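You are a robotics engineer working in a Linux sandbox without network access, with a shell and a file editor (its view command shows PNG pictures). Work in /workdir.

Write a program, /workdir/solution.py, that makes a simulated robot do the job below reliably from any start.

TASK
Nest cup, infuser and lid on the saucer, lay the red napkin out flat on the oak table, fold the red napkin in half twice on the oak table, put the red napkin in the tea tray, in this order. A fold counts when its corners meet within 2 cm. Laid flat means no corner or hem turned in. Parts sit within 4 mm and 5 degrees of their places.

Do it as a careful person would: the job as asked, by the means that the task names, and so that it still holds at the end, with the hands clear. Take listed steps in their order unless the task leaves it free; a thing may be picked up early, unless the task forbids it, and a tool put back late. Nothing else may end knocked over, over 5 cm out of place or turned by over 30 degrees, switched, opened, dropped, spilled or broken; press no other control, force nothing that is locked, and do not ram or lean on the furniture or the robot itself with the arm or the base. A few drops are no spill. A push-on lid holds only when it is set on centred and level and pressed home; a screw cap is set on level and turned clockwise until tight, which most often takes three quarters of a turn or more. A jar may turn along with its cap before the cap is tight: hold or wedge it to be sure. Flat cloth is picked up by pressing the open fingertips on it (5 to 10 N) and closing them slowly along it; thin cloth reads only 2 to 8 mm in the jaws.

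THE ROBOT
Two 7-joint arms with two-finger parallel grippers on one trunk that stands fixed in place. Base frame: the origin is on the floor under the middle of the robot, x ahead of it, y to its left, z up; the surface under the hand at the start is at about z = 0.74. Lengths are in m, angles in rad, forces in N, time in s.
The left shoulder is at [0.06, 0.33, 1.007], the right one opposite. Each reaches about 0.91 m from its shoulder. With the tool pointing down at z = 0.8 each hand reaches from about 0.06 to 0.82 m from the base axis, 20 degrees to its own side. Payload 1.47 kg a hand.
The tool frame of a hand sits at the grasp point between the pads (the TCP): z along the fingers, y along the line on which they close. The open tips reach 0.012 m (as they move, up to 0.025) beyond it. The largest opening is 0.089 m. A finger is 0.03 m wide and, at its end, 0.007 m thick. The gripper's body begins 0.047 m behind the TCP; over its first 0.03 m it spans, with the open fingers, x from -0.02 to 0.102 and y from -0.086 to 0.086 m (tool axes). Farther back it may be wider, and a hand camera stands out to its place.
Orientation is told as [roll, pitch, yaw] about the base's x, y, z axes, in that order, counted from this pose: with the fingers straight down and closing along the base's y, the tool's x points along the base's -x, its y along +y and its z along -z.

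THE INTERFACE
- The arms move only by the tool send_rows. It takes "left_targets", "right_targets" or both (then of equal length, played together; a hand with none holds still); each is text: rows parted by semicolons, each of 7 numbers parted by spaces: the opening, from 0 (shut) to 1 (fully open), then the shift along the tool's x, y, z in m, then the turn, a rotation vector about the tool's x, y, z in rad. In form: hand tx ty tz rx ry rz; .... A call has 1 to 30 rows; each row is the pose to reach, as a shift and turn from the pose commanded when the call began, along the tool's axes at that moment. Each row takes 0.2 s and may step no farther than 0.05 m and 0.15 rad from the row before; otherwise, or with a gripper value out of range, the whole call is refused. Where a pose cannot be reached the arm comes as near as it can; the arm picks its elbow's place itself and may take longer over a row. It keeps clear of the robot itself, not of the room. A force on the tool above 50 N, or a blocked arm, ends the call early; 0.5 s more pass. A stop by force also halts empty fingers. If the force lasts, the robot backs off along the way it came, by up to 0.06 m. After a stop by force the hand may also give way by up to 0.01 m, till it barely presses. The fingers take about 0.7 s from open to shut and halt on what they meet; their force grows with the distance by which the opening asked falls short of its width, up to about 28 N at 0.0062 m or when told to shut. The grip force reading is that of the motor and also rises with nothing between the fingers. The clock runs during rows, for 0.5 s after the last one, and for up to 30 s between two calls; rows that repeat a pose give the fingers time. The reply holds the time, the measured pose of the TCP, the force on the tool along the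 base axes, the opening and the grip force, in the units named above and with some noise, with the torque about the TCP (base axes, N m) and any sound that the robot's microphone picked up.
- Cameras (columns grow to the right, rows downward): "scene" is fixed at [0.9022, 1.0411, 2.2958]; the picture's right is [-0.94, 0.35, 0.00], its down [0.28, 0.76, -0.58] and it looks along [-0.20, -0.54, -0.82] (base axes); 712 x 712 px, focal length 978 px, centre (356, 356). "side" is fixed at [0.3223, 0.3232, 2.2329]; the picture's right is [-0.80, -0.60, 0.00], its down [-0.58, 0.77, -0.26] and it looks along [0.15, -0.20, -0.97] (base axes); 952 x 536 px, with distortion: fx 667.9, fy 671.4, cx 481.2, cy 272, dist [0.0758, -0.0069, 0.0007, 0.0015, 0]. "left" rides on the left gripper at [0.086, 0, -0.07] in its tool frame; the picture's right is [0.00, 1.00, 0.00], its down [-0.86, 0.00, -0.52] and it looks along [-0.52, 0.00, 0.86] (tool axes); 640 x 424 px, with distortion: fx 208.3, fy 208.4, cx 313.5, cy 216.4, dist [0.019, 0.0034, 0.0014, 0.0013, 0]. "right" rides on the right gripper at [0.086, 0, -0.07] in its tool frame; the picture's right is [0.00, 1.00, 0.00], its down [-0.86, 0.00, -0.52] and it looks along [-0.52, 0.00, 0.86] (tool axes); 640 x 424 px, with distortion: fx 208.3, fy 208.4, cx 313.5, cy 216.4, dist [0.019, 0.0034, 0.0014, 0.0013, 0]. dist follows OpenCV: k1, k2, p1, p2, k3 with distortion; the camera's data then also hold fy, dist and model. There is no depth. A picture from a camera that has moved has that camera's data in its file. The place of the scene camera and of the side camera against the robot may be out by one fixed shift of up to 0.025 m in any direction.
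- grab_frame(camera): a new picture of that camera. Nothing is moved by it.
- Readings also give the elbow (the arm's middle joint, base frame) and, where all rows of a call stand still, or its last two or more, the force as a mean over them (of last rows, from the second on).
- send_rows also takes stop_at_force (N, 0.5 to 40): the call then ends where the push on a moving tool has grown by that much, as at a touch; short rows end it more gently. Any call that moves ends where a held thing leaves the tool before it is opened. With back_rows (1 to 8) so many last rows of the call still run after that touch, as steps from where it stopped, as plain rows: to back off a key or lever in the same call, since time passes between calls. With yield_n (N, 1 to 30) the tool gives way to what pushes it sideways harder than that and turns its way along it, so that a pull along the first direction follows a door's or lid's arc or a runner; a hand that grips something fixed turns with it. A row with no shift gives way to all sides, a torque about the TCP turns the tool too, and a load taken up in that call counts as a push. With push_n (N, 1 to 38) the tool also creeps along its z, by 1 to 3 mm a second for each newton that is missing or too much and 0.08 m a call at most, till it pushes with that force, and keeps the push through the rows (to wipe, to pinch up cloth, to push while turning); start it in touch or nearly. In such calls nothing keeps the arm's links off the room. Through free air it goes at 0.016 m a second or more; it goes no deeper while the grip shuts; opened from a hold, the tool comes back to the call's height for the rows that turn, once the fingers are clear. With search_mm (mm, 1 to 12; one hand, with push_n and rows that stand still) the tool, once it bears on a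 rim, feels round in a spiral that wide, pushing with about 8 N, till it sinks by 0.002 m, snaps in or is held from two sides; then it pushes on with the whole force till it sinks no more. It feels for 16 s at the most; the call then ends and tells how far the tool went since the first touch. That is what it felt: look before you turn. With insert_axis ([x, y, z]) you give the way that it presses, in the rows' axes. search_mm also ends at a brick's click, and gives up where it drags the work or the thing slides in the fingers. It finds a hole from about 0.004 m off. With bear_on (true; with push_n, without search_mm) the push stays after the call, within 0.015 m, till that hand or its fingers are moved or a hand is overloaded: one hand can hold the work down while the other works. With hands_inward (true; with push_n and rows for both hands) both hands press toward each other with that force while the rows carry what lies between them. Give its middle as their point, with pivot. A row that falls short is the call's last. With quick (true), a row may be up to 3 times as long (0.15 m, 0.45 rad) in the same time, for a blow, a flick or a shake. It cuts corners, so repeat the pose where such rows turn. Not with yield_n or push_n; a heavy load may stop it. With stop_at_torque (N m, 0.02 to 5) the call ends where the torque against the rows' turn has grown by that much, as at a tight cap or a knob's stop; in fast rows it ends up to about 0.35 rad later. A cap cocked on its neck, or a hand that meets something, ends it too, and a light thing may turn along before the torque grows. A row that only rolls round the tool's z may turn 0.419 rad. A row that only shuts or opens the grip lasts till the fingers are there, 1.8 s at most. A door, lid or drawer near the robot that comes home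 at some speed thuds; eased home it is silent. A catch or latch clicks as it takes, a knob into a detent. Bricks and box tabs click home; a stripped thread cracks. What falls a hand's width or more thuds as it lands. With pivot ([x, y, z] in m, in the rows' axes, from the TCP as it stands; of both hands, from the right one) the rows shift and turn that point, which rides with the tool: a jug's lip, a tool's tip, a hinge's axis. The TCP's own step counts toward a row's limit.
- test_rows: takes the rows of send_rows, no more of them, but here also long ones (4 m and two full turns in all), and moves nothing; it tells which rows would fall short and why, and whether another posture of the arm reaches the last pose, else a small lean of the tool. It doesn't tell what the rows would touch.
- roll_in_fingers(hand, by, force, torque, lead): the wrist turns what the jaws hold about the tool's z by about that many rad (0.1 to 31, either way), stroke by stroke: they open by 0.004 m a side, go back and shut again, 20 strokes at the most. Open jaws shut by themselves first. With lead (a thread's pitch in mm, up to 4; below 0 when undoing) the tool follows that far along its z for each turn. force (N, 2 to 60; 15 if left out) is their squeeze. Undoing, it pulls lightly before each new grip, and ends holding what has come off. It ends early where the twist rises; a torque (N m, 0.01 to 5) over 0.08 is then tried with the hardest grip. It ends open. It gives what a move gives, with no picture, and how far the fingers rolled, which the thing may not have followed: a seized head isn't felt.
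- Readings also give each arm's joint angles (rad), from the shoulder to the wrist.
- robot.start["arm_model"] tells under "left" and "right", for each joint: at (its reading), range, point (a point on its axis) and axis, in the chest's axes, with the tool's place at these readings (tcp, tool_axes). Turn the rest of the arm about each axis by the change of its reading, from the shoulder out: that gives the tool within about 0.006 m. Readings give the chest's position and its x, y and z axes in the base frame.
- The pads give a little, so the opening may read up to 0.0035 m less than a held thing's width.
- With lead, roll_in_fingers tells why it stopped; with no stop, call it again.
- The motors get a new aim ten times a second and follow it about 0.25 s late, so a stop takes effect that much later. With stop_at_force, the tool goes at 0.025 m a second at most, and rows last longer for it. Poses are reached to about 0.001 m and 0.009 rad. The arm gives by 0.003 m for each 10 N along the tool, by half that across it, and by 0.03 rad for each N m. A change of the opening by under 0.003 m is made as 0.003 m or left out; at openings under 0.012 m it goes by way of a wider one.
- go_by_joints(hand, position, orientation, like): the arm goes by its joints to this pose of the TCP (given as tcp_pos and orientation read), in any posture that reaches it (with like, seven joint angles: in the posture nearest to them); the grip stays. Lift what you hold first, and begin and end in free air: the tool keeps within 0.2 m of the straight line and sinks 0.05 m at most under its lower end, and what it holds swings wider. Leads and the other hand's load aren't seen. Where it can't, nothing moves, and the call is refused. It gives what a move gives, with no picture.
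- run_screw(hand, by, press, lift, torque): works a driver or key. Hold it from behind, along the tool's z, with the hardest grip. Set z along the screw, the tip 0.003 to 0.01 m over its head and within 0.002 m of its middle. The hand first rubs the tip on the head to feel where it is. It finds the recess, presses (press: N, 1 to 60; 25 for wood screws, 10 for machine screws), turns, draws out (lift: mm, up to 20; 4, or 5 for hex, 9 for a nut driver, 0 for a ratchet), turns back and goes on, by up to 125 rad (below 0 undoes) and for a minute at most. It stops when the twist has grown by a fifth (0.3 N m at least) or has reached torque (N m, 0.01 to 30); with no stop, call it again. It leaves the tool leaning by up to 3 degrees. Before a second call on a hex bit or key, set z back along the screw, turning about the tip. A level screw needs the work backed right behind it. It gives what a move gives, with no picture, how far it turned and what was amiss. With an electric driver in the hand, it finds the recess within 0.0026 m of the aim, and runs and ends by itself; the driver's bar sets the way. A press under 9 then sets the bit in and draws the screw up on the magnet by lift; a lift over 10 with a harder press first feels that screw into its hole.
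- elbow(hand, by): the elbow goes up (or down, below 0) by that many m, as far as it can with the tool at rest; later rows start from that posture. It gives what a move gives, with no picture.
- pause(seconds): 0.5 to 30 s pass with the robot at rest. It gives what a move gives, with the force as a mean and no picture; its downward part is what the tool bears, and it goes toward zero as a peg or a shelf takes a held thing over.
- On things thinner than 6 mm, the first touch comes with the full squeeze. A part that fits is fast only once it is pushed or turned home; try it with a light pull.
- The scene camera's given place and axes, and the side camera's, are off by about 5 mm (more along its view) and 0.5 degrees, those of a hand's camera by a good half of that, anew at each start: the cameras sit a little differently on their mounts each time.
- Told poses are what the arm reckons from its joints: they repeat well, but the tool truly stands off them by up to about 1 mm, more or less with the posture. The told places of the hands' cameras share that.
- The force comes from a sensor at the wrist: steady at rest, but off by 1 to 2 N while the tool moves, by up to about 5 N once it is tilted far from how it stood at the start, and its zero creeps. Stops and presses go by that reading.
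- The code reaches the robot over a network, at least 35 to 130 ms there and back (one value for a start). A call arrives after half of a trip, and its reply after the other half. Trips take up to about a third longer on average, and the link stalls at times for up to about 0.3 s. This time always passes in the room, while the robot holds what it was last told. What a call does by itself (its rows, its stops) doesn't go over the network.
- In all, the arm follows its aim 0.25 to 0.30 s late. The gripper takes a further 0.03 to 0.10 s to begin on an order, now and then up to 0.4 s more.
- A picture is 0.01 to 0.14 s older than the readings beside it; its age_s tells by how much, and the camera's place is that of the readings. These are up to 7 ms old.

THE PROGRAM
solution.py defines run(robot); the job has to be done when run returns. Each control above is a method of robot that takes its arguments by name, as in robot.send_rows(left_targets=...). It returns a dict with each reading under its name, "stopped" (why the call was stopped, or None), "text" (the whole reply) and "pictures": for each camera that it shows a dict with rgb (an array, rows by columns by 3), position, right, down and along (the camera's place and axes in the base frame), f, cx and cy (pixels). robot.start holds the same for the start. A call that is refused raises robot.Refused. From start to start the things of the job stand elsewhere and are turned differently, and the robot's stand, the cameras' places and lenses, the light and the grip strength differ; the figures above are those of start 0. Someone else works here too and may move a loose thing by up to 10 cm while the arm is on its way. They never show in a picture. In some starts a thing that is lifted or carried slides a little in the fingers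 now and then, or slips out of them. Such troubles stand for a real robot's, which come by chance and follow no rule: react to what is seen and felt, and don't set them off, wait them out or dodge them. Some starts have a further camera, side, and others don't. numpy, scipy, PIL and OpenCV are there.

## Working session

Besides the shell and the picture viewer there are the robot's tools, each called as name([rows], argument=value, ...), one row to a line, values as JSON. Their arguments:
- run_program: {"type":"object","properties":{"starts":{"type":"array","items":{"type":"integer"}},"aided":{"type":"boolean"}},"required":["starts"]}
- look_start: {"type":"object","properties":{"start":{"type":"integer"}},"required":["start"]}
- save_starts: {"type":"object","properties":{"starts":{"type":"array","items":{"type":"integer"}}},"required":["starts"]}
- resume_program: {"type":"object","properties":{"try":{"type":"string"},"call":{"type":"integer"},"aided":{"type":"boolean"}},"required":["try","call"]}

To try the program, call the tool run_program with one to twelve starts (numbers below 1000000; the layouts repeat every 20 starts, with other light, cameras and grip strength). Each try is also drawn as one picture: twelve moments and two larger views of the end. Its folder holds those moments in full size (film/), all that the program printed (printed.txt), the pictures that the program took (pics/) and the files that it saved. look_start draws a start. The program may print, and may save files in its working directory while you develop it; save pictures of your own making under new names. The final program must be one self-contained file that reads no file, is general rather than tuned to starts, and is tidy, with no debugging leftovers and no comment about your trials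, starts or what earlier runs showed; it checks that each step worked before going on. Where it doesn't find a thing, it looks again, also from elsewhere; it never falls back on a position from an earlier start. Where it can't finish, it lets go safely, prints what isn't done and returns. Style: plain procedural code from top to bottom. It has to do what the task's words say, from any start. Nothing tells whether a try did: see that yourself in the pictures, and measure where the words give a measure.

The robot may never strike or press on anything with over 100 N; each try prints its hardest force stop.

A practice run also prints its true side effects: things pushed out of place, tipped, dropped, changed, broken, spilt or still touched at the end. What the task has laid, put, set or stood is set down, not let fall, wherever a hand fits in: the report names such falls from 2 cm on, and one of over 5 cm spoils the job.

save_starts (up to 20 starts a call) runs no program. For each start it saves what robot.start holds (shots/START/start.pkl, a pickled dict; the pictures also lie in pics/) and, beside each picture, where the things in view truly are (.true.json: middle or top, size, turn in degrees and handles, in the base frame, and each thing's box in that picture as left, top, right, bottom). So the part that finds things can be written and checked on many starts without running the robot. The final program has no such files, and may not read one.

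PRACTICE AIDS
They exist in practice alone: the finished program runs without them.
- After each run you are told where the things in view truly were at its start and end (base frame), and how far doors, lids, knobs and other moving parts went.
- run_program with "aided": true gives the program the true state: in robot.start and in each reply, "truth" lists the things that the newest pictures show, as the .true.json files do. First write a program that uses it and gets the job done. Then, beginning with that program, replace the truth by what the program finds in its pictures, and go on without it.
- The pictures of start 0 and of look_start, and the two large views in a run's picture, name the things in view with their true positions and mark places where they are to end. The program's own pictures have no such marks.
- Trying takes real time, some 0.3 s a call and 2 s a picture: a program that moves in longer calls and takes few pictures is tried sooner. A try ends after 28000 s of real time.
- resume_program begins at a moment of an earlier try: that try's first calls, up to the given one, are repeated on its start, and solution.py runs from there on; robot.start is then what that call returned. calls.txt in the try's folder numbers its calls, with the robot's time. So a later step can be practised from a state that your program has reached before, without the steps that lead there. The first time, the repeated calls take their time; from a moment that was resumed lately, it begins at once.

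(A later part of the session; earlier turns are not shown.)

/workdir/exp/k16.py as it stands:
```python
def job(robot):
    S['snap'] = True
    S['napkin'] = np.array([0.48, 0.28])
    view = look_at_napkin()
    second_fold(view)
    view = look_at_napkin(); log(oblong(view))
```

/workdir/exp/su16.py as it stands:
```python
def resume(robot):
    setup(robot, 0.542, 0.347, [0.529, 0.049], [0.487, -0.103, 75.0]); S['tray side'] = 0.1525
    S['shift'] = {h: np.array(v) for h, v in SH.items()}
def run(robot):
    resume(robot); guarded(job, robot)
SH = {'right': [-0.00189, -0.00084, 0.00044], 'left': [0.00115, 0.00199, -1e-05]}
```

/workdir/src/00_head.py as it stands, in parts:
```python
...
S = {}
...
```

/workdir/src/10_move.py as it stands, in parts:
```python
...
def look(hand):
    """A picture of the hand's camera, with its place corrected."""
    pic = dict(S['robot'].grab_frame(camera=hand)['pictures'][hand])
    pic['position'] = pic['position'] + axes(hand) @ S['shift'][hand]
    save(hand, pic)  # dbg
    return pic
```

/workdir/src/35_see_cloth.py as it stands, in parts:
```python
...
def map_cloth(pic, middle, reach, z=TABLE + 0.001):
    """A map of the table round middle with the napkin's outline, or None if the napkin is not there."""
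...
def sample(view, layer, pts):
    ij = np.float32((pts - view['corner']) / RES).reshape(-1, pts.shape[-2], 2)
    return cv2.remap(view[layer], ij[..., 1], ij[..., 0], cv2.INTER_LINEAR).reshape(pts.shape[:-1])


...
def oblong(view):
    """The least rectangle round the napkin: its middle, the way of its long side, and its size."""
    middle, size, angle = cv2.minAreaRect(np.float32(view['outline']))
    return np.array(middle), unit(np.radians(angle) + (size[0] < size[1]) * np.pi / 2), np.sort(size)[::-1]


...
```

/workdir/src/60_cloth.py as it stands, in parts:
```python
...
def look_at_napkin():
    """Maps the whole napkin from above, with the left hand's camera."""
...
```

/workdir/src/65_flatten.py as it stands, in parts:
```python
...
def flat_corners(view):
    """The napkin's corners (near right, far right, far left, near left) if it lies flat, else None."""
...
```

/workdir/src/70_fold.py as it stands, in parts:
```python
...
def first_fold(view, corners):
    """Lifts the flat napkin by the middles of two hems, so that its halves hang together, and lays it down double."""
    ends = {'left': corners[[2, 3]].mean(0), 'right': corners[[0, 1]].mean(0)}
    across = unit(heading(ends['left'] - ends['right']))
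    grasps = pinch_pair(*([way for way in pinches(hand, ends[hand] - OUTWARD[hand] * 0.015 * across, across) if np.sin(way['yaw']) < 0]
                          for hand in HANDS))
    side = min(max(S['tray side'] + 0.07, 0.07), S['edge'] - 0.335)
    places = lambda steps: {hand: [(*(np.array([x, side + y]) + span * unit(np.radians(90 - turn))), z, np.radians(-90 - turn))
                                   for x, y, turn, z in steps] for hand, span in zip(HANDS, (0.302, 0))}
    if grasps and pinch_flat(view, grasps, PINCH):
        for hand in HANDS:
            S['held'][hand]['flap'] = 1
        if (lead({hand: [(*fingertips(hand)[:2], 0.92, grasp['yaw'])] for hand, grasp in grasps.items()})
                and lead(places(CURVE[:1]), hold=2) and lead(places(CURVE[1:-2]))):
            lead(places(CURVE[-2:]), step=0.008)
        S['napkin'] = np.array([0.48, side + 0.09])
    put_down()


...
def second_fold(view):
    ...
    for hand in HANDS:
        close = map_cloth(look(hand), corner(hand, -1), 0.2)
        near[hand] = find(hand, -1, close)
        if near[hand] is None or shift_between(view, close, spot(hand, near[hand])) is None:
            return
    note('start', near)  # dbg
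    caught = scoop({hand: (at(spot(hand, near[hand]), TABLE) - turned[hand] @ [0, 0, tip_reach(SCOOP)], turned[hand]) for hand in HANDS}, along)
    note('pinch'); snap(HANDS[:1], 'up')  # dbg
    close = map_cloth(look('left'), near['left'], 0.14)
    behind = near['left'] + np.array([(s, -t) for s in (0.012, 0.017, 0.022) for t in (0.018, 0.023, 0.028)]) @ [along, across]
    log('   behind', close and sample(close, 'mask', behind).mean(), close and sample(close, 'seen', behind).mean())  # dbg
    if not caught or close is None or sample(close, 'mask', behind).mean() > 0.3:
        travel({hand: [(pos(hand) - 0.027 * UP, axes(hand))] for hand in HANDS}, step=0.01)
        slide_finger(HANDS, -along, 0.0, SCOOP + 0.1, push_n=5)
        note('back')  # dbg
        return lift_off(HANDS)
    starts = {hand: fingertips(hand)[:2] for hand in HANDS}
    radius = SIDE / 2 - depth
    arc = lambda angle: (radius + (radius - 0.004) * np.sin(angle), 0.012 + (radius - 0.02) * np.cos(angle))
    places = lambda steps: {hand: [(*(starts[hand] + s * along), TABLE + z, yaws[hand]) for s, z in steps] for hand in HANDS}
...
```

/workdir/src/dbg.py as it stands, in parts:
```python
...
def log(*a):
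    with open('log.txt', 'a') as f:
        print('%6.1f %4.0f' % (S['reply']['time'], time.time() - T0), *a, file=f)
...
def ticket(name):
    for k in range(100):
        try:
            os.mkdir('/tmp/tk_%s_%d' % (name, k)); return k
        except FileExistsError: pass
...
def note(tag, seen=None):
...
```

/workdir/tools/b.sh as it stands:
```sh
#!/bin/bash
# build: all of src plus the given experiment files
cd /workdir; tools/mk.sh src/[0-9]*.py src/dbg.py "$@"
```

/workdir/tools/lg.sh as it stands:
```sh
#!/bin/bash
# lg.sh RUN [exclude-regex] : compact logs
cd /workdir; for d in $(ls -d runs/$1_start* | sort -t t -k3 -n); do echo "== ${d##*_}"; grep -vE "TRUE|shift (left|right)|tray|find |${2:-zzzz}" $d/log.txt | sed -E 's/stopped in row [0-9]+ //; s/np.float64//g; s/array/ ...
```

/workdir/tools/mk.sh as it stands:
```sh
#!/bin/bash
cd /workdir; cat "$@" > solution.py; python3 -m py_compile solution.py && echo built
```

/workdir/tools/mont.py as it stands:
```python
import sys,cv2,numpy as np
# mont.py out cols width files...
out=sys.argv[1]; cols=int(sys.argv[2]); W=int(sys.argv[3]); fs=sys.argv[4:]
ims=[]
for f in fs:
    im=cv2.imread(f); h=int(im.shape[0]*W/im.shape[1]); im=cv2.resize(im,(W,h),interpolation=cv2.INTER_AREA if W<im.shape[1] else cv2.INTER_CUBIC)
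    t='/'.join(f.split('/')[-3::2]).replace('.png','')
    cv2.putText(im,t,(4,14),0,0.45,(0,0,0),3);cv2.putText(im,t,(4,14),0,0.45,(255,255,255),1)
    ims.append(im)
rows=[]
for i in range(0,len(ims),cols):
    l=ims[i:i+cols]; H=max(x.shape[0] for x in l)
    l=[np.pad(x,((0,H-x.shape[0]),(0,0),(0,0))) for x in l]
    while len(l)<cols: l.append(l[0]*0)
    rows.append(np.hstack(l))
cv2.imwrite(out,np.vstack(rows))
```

```bash
cd /workdir; tools/lg.sh 114 shift 250; python tools/mont.py view/m.png 4 300 runs/114_start16/f0*.png runs/114_start16/v02.jpg
```

```text
== start16
 218.1 13 RES start a [-168 -169 166 169] s [79 72 82 81] z [ 1 10 1 1] max 339 [-169 78] [-161 -83]
 231.7 61 scooped [0.0031, 0.0047]
 231.7 63 RES pinch a [-101 -101 162 166] s [71 73 83 82] z [31 35 1 1] max 269 tip [-100 56] 0.0031 0.0047
 231.7 65 behind None None
 240.1 96 RES back a [-107 -131 163 168] s [65 72 84 82] z [0 4 1 1] max 299 tip [-142 56] 0.084 0.0848
 251.0 107 [0.496 , 0.2888], [0.9393, 0.3431], [0.304 , 0.1693]
```

View /workdir/view/m.png

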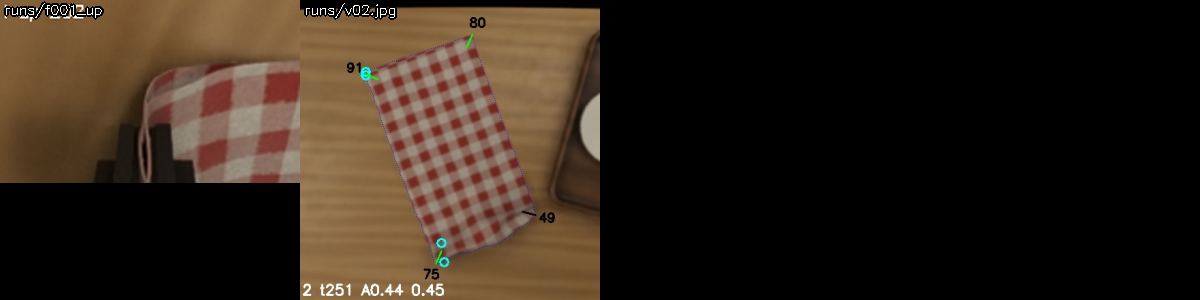

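```bash
cd /workdir; python - <<'EOF'
s=open('src/70_fold.py').read()
s=s.replace("close = map_cloth(look('left'), near['left'], 0.14)","close = map_cloth(look('left'), near['left'], 0.2)")
s=s.replace("if not caught or close is None or sample(close, 'mask', behind).mean() > 0.3:","if not caught or close and sample(close, 'mask', behind).mean() > 0.3:")
s=s.replace("for s in (0.012, 0.017, 0.022)","for s in (0.025, 0.035, 0.045)")
open('src/70_fold.py','w').write(s)
EOF
tools/b.sh exp/su16.py exp/k16.py
```

```text
built
```

resume_program(try="073_start16", call=123, aided=true)

```text
start 16: the program ran to its end; ended at 279 s after 53 calls; force stops 0; side effects: none; picture: runs/115_start16/film.png
truly, at the start (base frame, m): green cup middle [0.439, -0.069, 0.783], turned 75.0 degrees; steel infuser middle [0.545, -0.098, 0.777], turned 75.0 degrees; green lid middle [0.466, -0.18, 0.761], turned 75.0 degrees; red napkin middle [0.625, 0.385, 0.756], its own corners [[0.659, 0.438, 0.74], [0.722, 0.393, 0.747], [0.698, 0.253, 0.741], [0.494, 0.433, 0.741]], 34% lying open; oak table top [0.624, -0.085, 0.74], turned 90.0 degrees; tea tray top [0.487, -0.103, 0.746], turned -105.0 degrees; tea tray middle [0.487, -0.103, 0.751], turned -105.0 degrees; saucer middle [0.529, 0.049, 0.752], turned 75.0 degrees
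truly, at the end (base frame, m): green cup middle [0.439, -0.069, 0.783], turned 75.0 degrees; steel infuser middle [0.545, -0.098, 0.777], turned 75.0 degrees; green lid middle [0.466, -0.18, 0.761], turned 75.0 degrees; red napkin middle [0.567, 0.319, 0.744], its own corners [[0.635, 0.41, 0.741], [0.606, 0.403, 0.755], [0.585, 0.392, 0.744], [0.631, 0.41, 0.741]], 26% lying open; oak table top [0.624, -0.085, 0.74], turned 90.0 degrees; tea tray top [0.487, -0.103, 0.746], turned -105.0 degrees; saucer middle [0.529, 0.049, 0.752], turned 75.0 degrees; tea tray middle [0.487, -0.103, 0.751], turned -105.0 degrees
```

```bash
cd /workdir; tools/lg.sh 115 shift 250; python tools/mont.py view/m.png 4 300 runs/115_start16/f0*.png runs/115_start16/v02.jpg
```

```text
== start16
 218.1 11 RES start a [-168 -169 166 169] s [79 73 82 81] z [ 1 10 1 1] max 339 [-169 79] [-162 -83]
 231.7 53 scooped [0.0029, 0.0052]
 231.7 54 RES pinch a [-100 -101 162 166] s [78 61 84 83] z [29 47 1 1] max 271 tip [-100 57] 0.0029 0.0052
 231.7 56 behind 0.0 1.0
 235.2 73 RES top a [ 30 30 162 166] s [78 61 84 83] z [ 88 105 1 1] max 172 [163 82] [165 -83]
 239.3 89 RES down a [ 86 85 166 170] s [81 63 84 83] z [10 28 1 1] max 91 tip [86 59] 0.0029 0.0052
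 245.5 111 RES nudge a [140 137 183 186] s [72 69 75 72] z [20 13 2 1] max 51 tip [142 59] 0.0533 0.0536
 256.0 141 stop: ['right hand out of reach, approached as far as the arm can', 'row 17 row 17: the arm is stretched; short by 0.0 m and 0.0 rad'] {'left': [0.5393, 0.3664, 0.7647], 'right': [0.5772, 0.2555, 0.7703]}
 258.1 150 RES smooth a [138 131 179 183] s [85 71 75 74] z [19 11 1 1] max 53 tip [85 60] 0.0803 0.0803
 267.2 176 stop: ['right hand out of reach, approached as far as the arm can', 'row 15 row 15: the arm is stretched; short by 0.001 m and 0.0 rad'] {'left': [0.5728, 0.3759, 0.7656], 'right': [0.6101, 0.2659, 0.7684]}
 269.0 181 RES smooth a [159 135 184 188] s [72 69 70 68] z [15 4 1 1] max 53 tip [118 58] 0.0796 0.0796
 278.6 189 [0.5659, 0.3169], [-0.2002, 0.9798], [0.1763, 0.1696]
```

View /workdir/view/m.png

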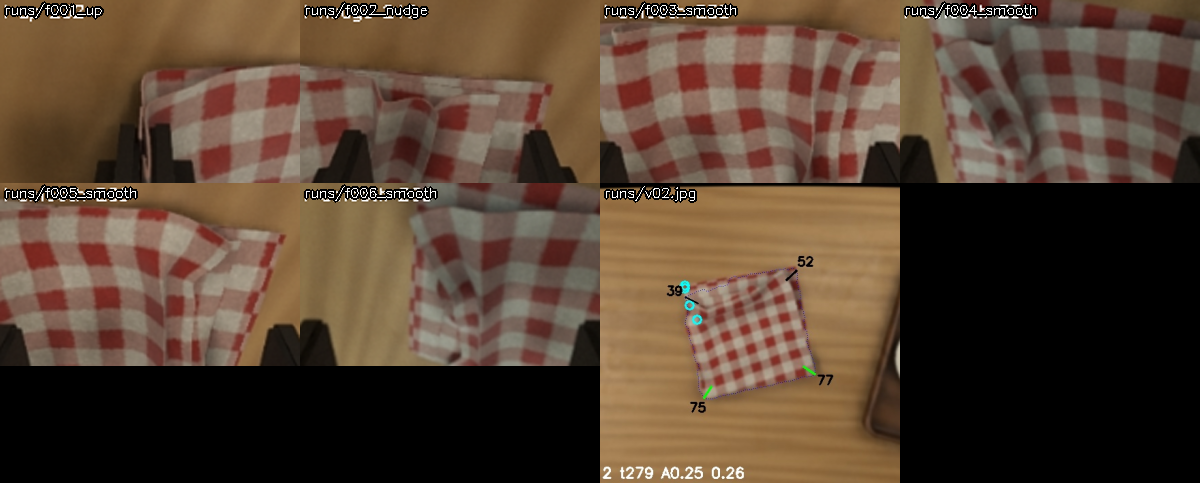

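```bash
cd /workdir; cp src/70_fold.py exp/pageturn70_fold.py; sed -i "s/S\['held'\]\[hand\]\['flap'\] = 1$/S['held'][hand]['flap'] = S.get('flap', 1)/" src/70_fold.py; cat > exp/k21.py <<'EOF'
def frame(view):
    middle, along, size = oblong(view)
    along = along * np.sign(along[0])
    S['frame'] = middle, along, along[::-1] * [-1, 1]
    return (*S['frame'], size)
def job(robot):
    S['flap'] = (1.6, 2.0)[ticket('k21a')]
    S['napkin'] = np.array([0.47, 0.34])
    view = look_at_napkin()
    first_fold(view, flat_corners(view))
    view = look_at_napkin(); log(frame(view)); note('start')
EOF
tools/b.sh exp/su16.py exp/k21.py
```

```text
built
```

resume_program(try="057_start16", call=95, aided=true)

```text
start 16: the program ran to its end; ended at 205 s after 27 calls; force stops 0; side effects: none; picture: runs/116_start16/film.png
truly, at the start (base frame, m): green cup middle [0.439, -0.069, 0.783], turned 75.0 degrees; steel infuser middle [0.545, -0.098, 0.777], turned 75.0 degrees; green lid middle [0.466, -0.18, 0.761], turned 75.0 degrees; red napkin middle [0.625, 0.385, 0.756], its own corners [[0.659, 0.438, 0.74], [0.722, 0.393, 0.747], [0.698, 0.253, 0.741], [0.494, 0.433, 0.741]], 34% lying open; oak table top [0.624, -0.085, 0.74], turned 90.0 degrees; tea tray top [0.487, -0.103, 0.746], turned -105.0 degrees; tea tray middle [0.487, -0.103, 0.751], turned -105.0 degrees; saucer middle [0.529, 0.049, 0.752], turned 75.0 degrees
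truly, at the end (base frame, m): green cup middle [0.439, -0.069, 0.783], turned 75.0 degrees; steel infuser middle [0.545, -0.098, 0.777], turned 75.0 degrees; green lid middle [0.466, -0.18, 0.761], turned 75.0 degrees; red napkin middle [0.493, 0.303, 0.741], its own corners [[0.638, 0.422, 0.741], [0.311, 0.336, 0.741], [0.313, 0.331, 0.75], [0.633, 0.422, 0.741]], 52% lying open; oak table top [0.624, -0.085, 0.74], turned 90.0 degrees; tea tray top [0.487, -0.103, 0.746], turned -105.0 degrees; saucer middle [0.529, 0.049, 0.752], turned 75.0 degrees; tea tray middle [0.487, -0.103, 0.751], turned -105.0 degrees
```

```bash
cd /workdir; tools/lg.sh 116 shift 250; tail -3 runs/116_start16/calls.txt; python tools/mont.py view/m.png 2 440 runs/116_start16/v0*.jpg
```

```text
== start16
 156.2 302 flat? [0.3293 0.3343 0.335 0.3298] area 0.1114 out -0.0037 0.0042 [0.93, 0.97, 0.98, 0.97]
 178.0 336 pinched [0.0021, 0.0021]
 200.1 400 stop: ['right hand out of reach, approached as far as the arm can', 'row 1 row 1: the arm would meet the other arm; short by 0.007 m and 0.0 rad'] {'right': [0.3691, 0.1743, 0.9522]}
 204.6 405 [0.4933, 0.3019], [0.969 , 0.2471], [-0.2471, 0.969 ], [0.3404, 0.1705]
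 204.6 406 RES start a [-168 -168 165 170] s [78 73 82 81] z [ 1 10 1 1] max 338 tip [-75 14] 0.0424 0.0421
120 204.7 s grab_frame
121 204.9 s grab_frame
122 205.0 s grab_frame
```

View /workdir/view/m.png

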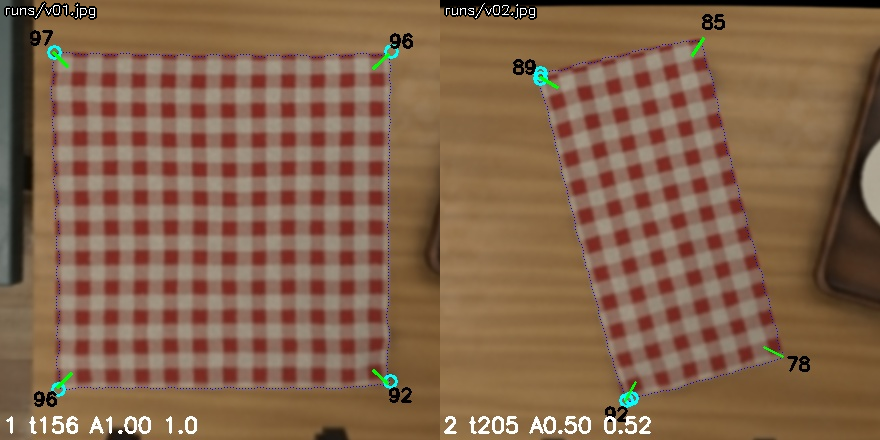

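```bash
cd /workdir && ls src exp tools && wc -l src/*.py && cat src/00_head.py src/10_move.py
```

```text
exp:
c1.py
c2.py
c3.py
c4.py
c5.py
c6.py
c7.py
c8.py
d1.py
e1.py
e2.py
e3.py
e4.py
e5.py
e6.py
e7.py
e8.py
f1.py
f2.py
f3.py
f4.py
f5.py
f6.py
f7.py
f8.py
f9.py
film.py
g1.py
g2.py
g3.py
g4.py
h1.py
h2.py
h3.py
h4.py
h5.py
hem.py
k1.py
k10.py
k11.py
k12.py
k13.py
k14.py
k15.py
k16.py
k17.py
k18.py
k19.py
k2.py
k20.py
k21.py
k3.py
k4.py
k5.py
k6.py
k7.py
k8.py
k9.py
n1.py
n2.py
old70_fold.py
p1.py
p2.py
pageturn70_fold.py
peek.py
su.py
su16.py
t1.py
util.py

src:
00_head.py
10_move.py
20_cam.py
25_survey.py
30_see_tea.py
35_see_cloth.py
50_survey.py
55_tea.py
60_cloth.py
65_flatten.py
70_fold.py
90_run.py
dbg.py

tools:
b.sh
cl.py
cr.sh
crop.py
fs.py
kin.py
last.sh
layouts.py
lg.sh
mk.sh
mont.py
ov.py
pick.py
pl.py
rings.py
su.py
t_survey.py
t_tea.py
top.py
vs.py
   25 src/00_head.py
  111 src/10_move.py
   24 src/20_cam.py
   33 src/25_survey.py
   82 src/30_see_tea.py
  146 src/35_see_cloth.py
   60 src/50_survey.py
  154 src/55_tea.py
  242 src/60_cloth.py
  161 src/65_flatten.py
  179 src/70_fold.py
    9 src/90_run.py
   77 src/dbg.py
 1303 total
"""Nests a tea set on its saucer, then spreads a napkin, folds it twice and lays it in the tray."""
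import numpy as np
import cv2
from scipy.optimize import least_squares
from scipy.spatial.transform import Rotation

HANDS = ('left', 'right')
SHOULDER = {'left': np.array([0.06, 0.33]), 'right': np.array([0.06, -0.33])}
DOWN = np.diag([-1.0, 1.0, -1.0])
UP = np.array([0.0, 0.0, 1.0])
WIDEST = 0.089
TIP = 0.0254
TABLE = 0.74
TRAY_FLOOR = TABLE + 0.006
TRAY_SIZE = np.array([0.46, 0.26])
SIDE = 0.333

# The robot, its last reply, the openings last asked for, and what has been measured so far.
S = {}


class Failed(Exception):
    """A step cannot be finished."""


# ---------------------------------------------------------------- moving

def wrap(angle):
    return (angle + np.pi) % (2 * np.pi) - np.pi


def unit(angle):
    return np.array([np.cos(angle), np.sin(angle)])


def heading(v):
    return np.arctan2(v[1], v[0])


def at(xy, z):
    return np.array([xy[0], xy[1], z])


def tool(yaw=np.pi, lean=(0.0, 0.0)):
    """Tool axes: fingers down, turned by yaw, then leaning toward the level vector lean by its length."""
    return Rotation.from_rotvec([lean[1], -lean[0], 0]).as_matrix() @ Rotation.from_rotvec(yaw * UP).as_matrix() @ DOWN


def tip_reach(opening):
    """How far the fingertips stand out beyond the TCP."""
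    return float(np.interp(opening, [0.3, 0.5, 0.7, 1.0], [TIP, 0.0236, 0.0207, 0.012]))


def pos(hand):
    return np.array(S['reply'][hand + '_tcp_pos'], float)


def axes(hand):
    return Rotation.from_euler('xyz', S['reply'][hand + '_orientation']).as_matrix() @ DOWN


def gap(hand):
    return S['reply'][hand + '_finger_gap']


def rows_text(hand, rows):
    p0, R0 = pos(hand), axes(hand)
    lines = ([g, *(R0.T @ (p - p0)), *Rotation.from_matrix(R0.T @ R).as_rotvec()] for p, R, g in rows)
    return '; '.join(' '.join('%.5f' % v for v in line) for line in lines)


def play(paths, **options):
    """Plays rows (place, axes, opening) of one hand or both. True if they ran to their end."""
    n = max(len(rows) for rows in paths.values())
    paths = {hand: rows + rows[-1:] * (n - len(rows)) for hand, rows in paths.items()}
    for i in range(0, n, 30):
        targets = {hand + '_targets': rows_text(hand, rows[i:i + 30]) for hand, rows in paths.items()}
        reply = S['reply'] = S['robot'].send_rows(**targets, **options)
        for hand, rows in paths.items():
            S['opening'][hand] = rows[i:i + 30][-1][2]
        if reply['stopped'] or any('out of reach' in key for key in reply):
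            log('   stop:', (reply['stopped'] or str([(k, v) for k, v in reply.items() if 'out of reach' in k]))[:170], {h: pos(h) for h in paths})  # dbg
            return False
    return True


def travel(ways, step=0.04, hold=0, opening=None, **options):
    """Takes the hands through their poses (place, axes) along straight lines, in step with each other."""
    rows = {hand: [(pos(hand), axes(hand), S['opening'][hand] if opening is None else opening)] for hand in ways}
    for poses in zip(*ways.values()):
        legs = {}
        for hand, (p1, R1) in zip(ways, poses):
            p0, R0, g = rows[hand][-1]
            legs[hand] = (p0, R0, g, p1 - p0, Rotation.from_matrix(R0.T @ R1).as_rotvec())
        n = int(max(max(np.linalg.norm(d) / step, np.linalg.norm(w) / 0.13) for *_, d, w in legs.values())) + 1
        for hand, (p0, R0, g, d, w) in legs.items():
            rows[hand] += [(p0 + d * k / n, R0 @ Rotation.from_rotvec(w * k / n).as_matrix(), g) for k in range(1, n + 1)]
    return play({hand: r[1:] + r[-1:] * hold for hand, r in rows.items()}, **options)


def move(hand, *places, R=None, **options):
    return travel({hand: [(p, axes(hand) if R is None else R) for p in places]}, **options)


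def grip(hands, *openings):
    return play({hand: [(pos(hand), axes(hand), g) for g in openings] for hand in hands})


def touch_down(hand, depth, force=3):
    """Lowers the hand by depth at the most. True if it met something."""
    move(hand, pos(hand) - depth * UP, step=0.004, stop_at_force=force)
    return bool(S['reply']['stopped'])


def jump(hand, p, R):
    """Goes to a pose through free air, ending with the elbow up. True if the arm got there."""
    side = 1 if hand == 'right' else -1
    swing = side * heading((p - 0.25 * R[:, 2])[:2] - SHOULDER[hand])
    yaw = heading([R[1, 1] - R[0, 0], -R[0, 1] - R[1, 0]])
    like = [swing, 0.3, 0, 1.7, 0, 1.2, wrap(swing + np.pi - side * yaw)]
    try:
        S['reply'] = S['robot'].go_by_joints(hand=hand, position=[float(v) for v in p], like=[float(v) for v in like],
                                             orientation=Rotation.from_matrix(R @ DOWN).as_euler('xyz').tolist())
    except S['robot'].Refused as e:
        log('   jump refused', hand, p, yaw, str(e)[:80])  # dbg
        return False
    return np.linalg.norm(pos(hand) - p) < 0.01


def look(hand):
    """A picture of the hand's camera, with its place corrected."""
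    pic = dict(S['robot'].grab_frame(camera=hand)['pictures'][hand])
    pic['position'] = pic['position'] + axes(hand) @ S['shift'][hand]
    save(hand, pic)  # dbg
    return pic
```

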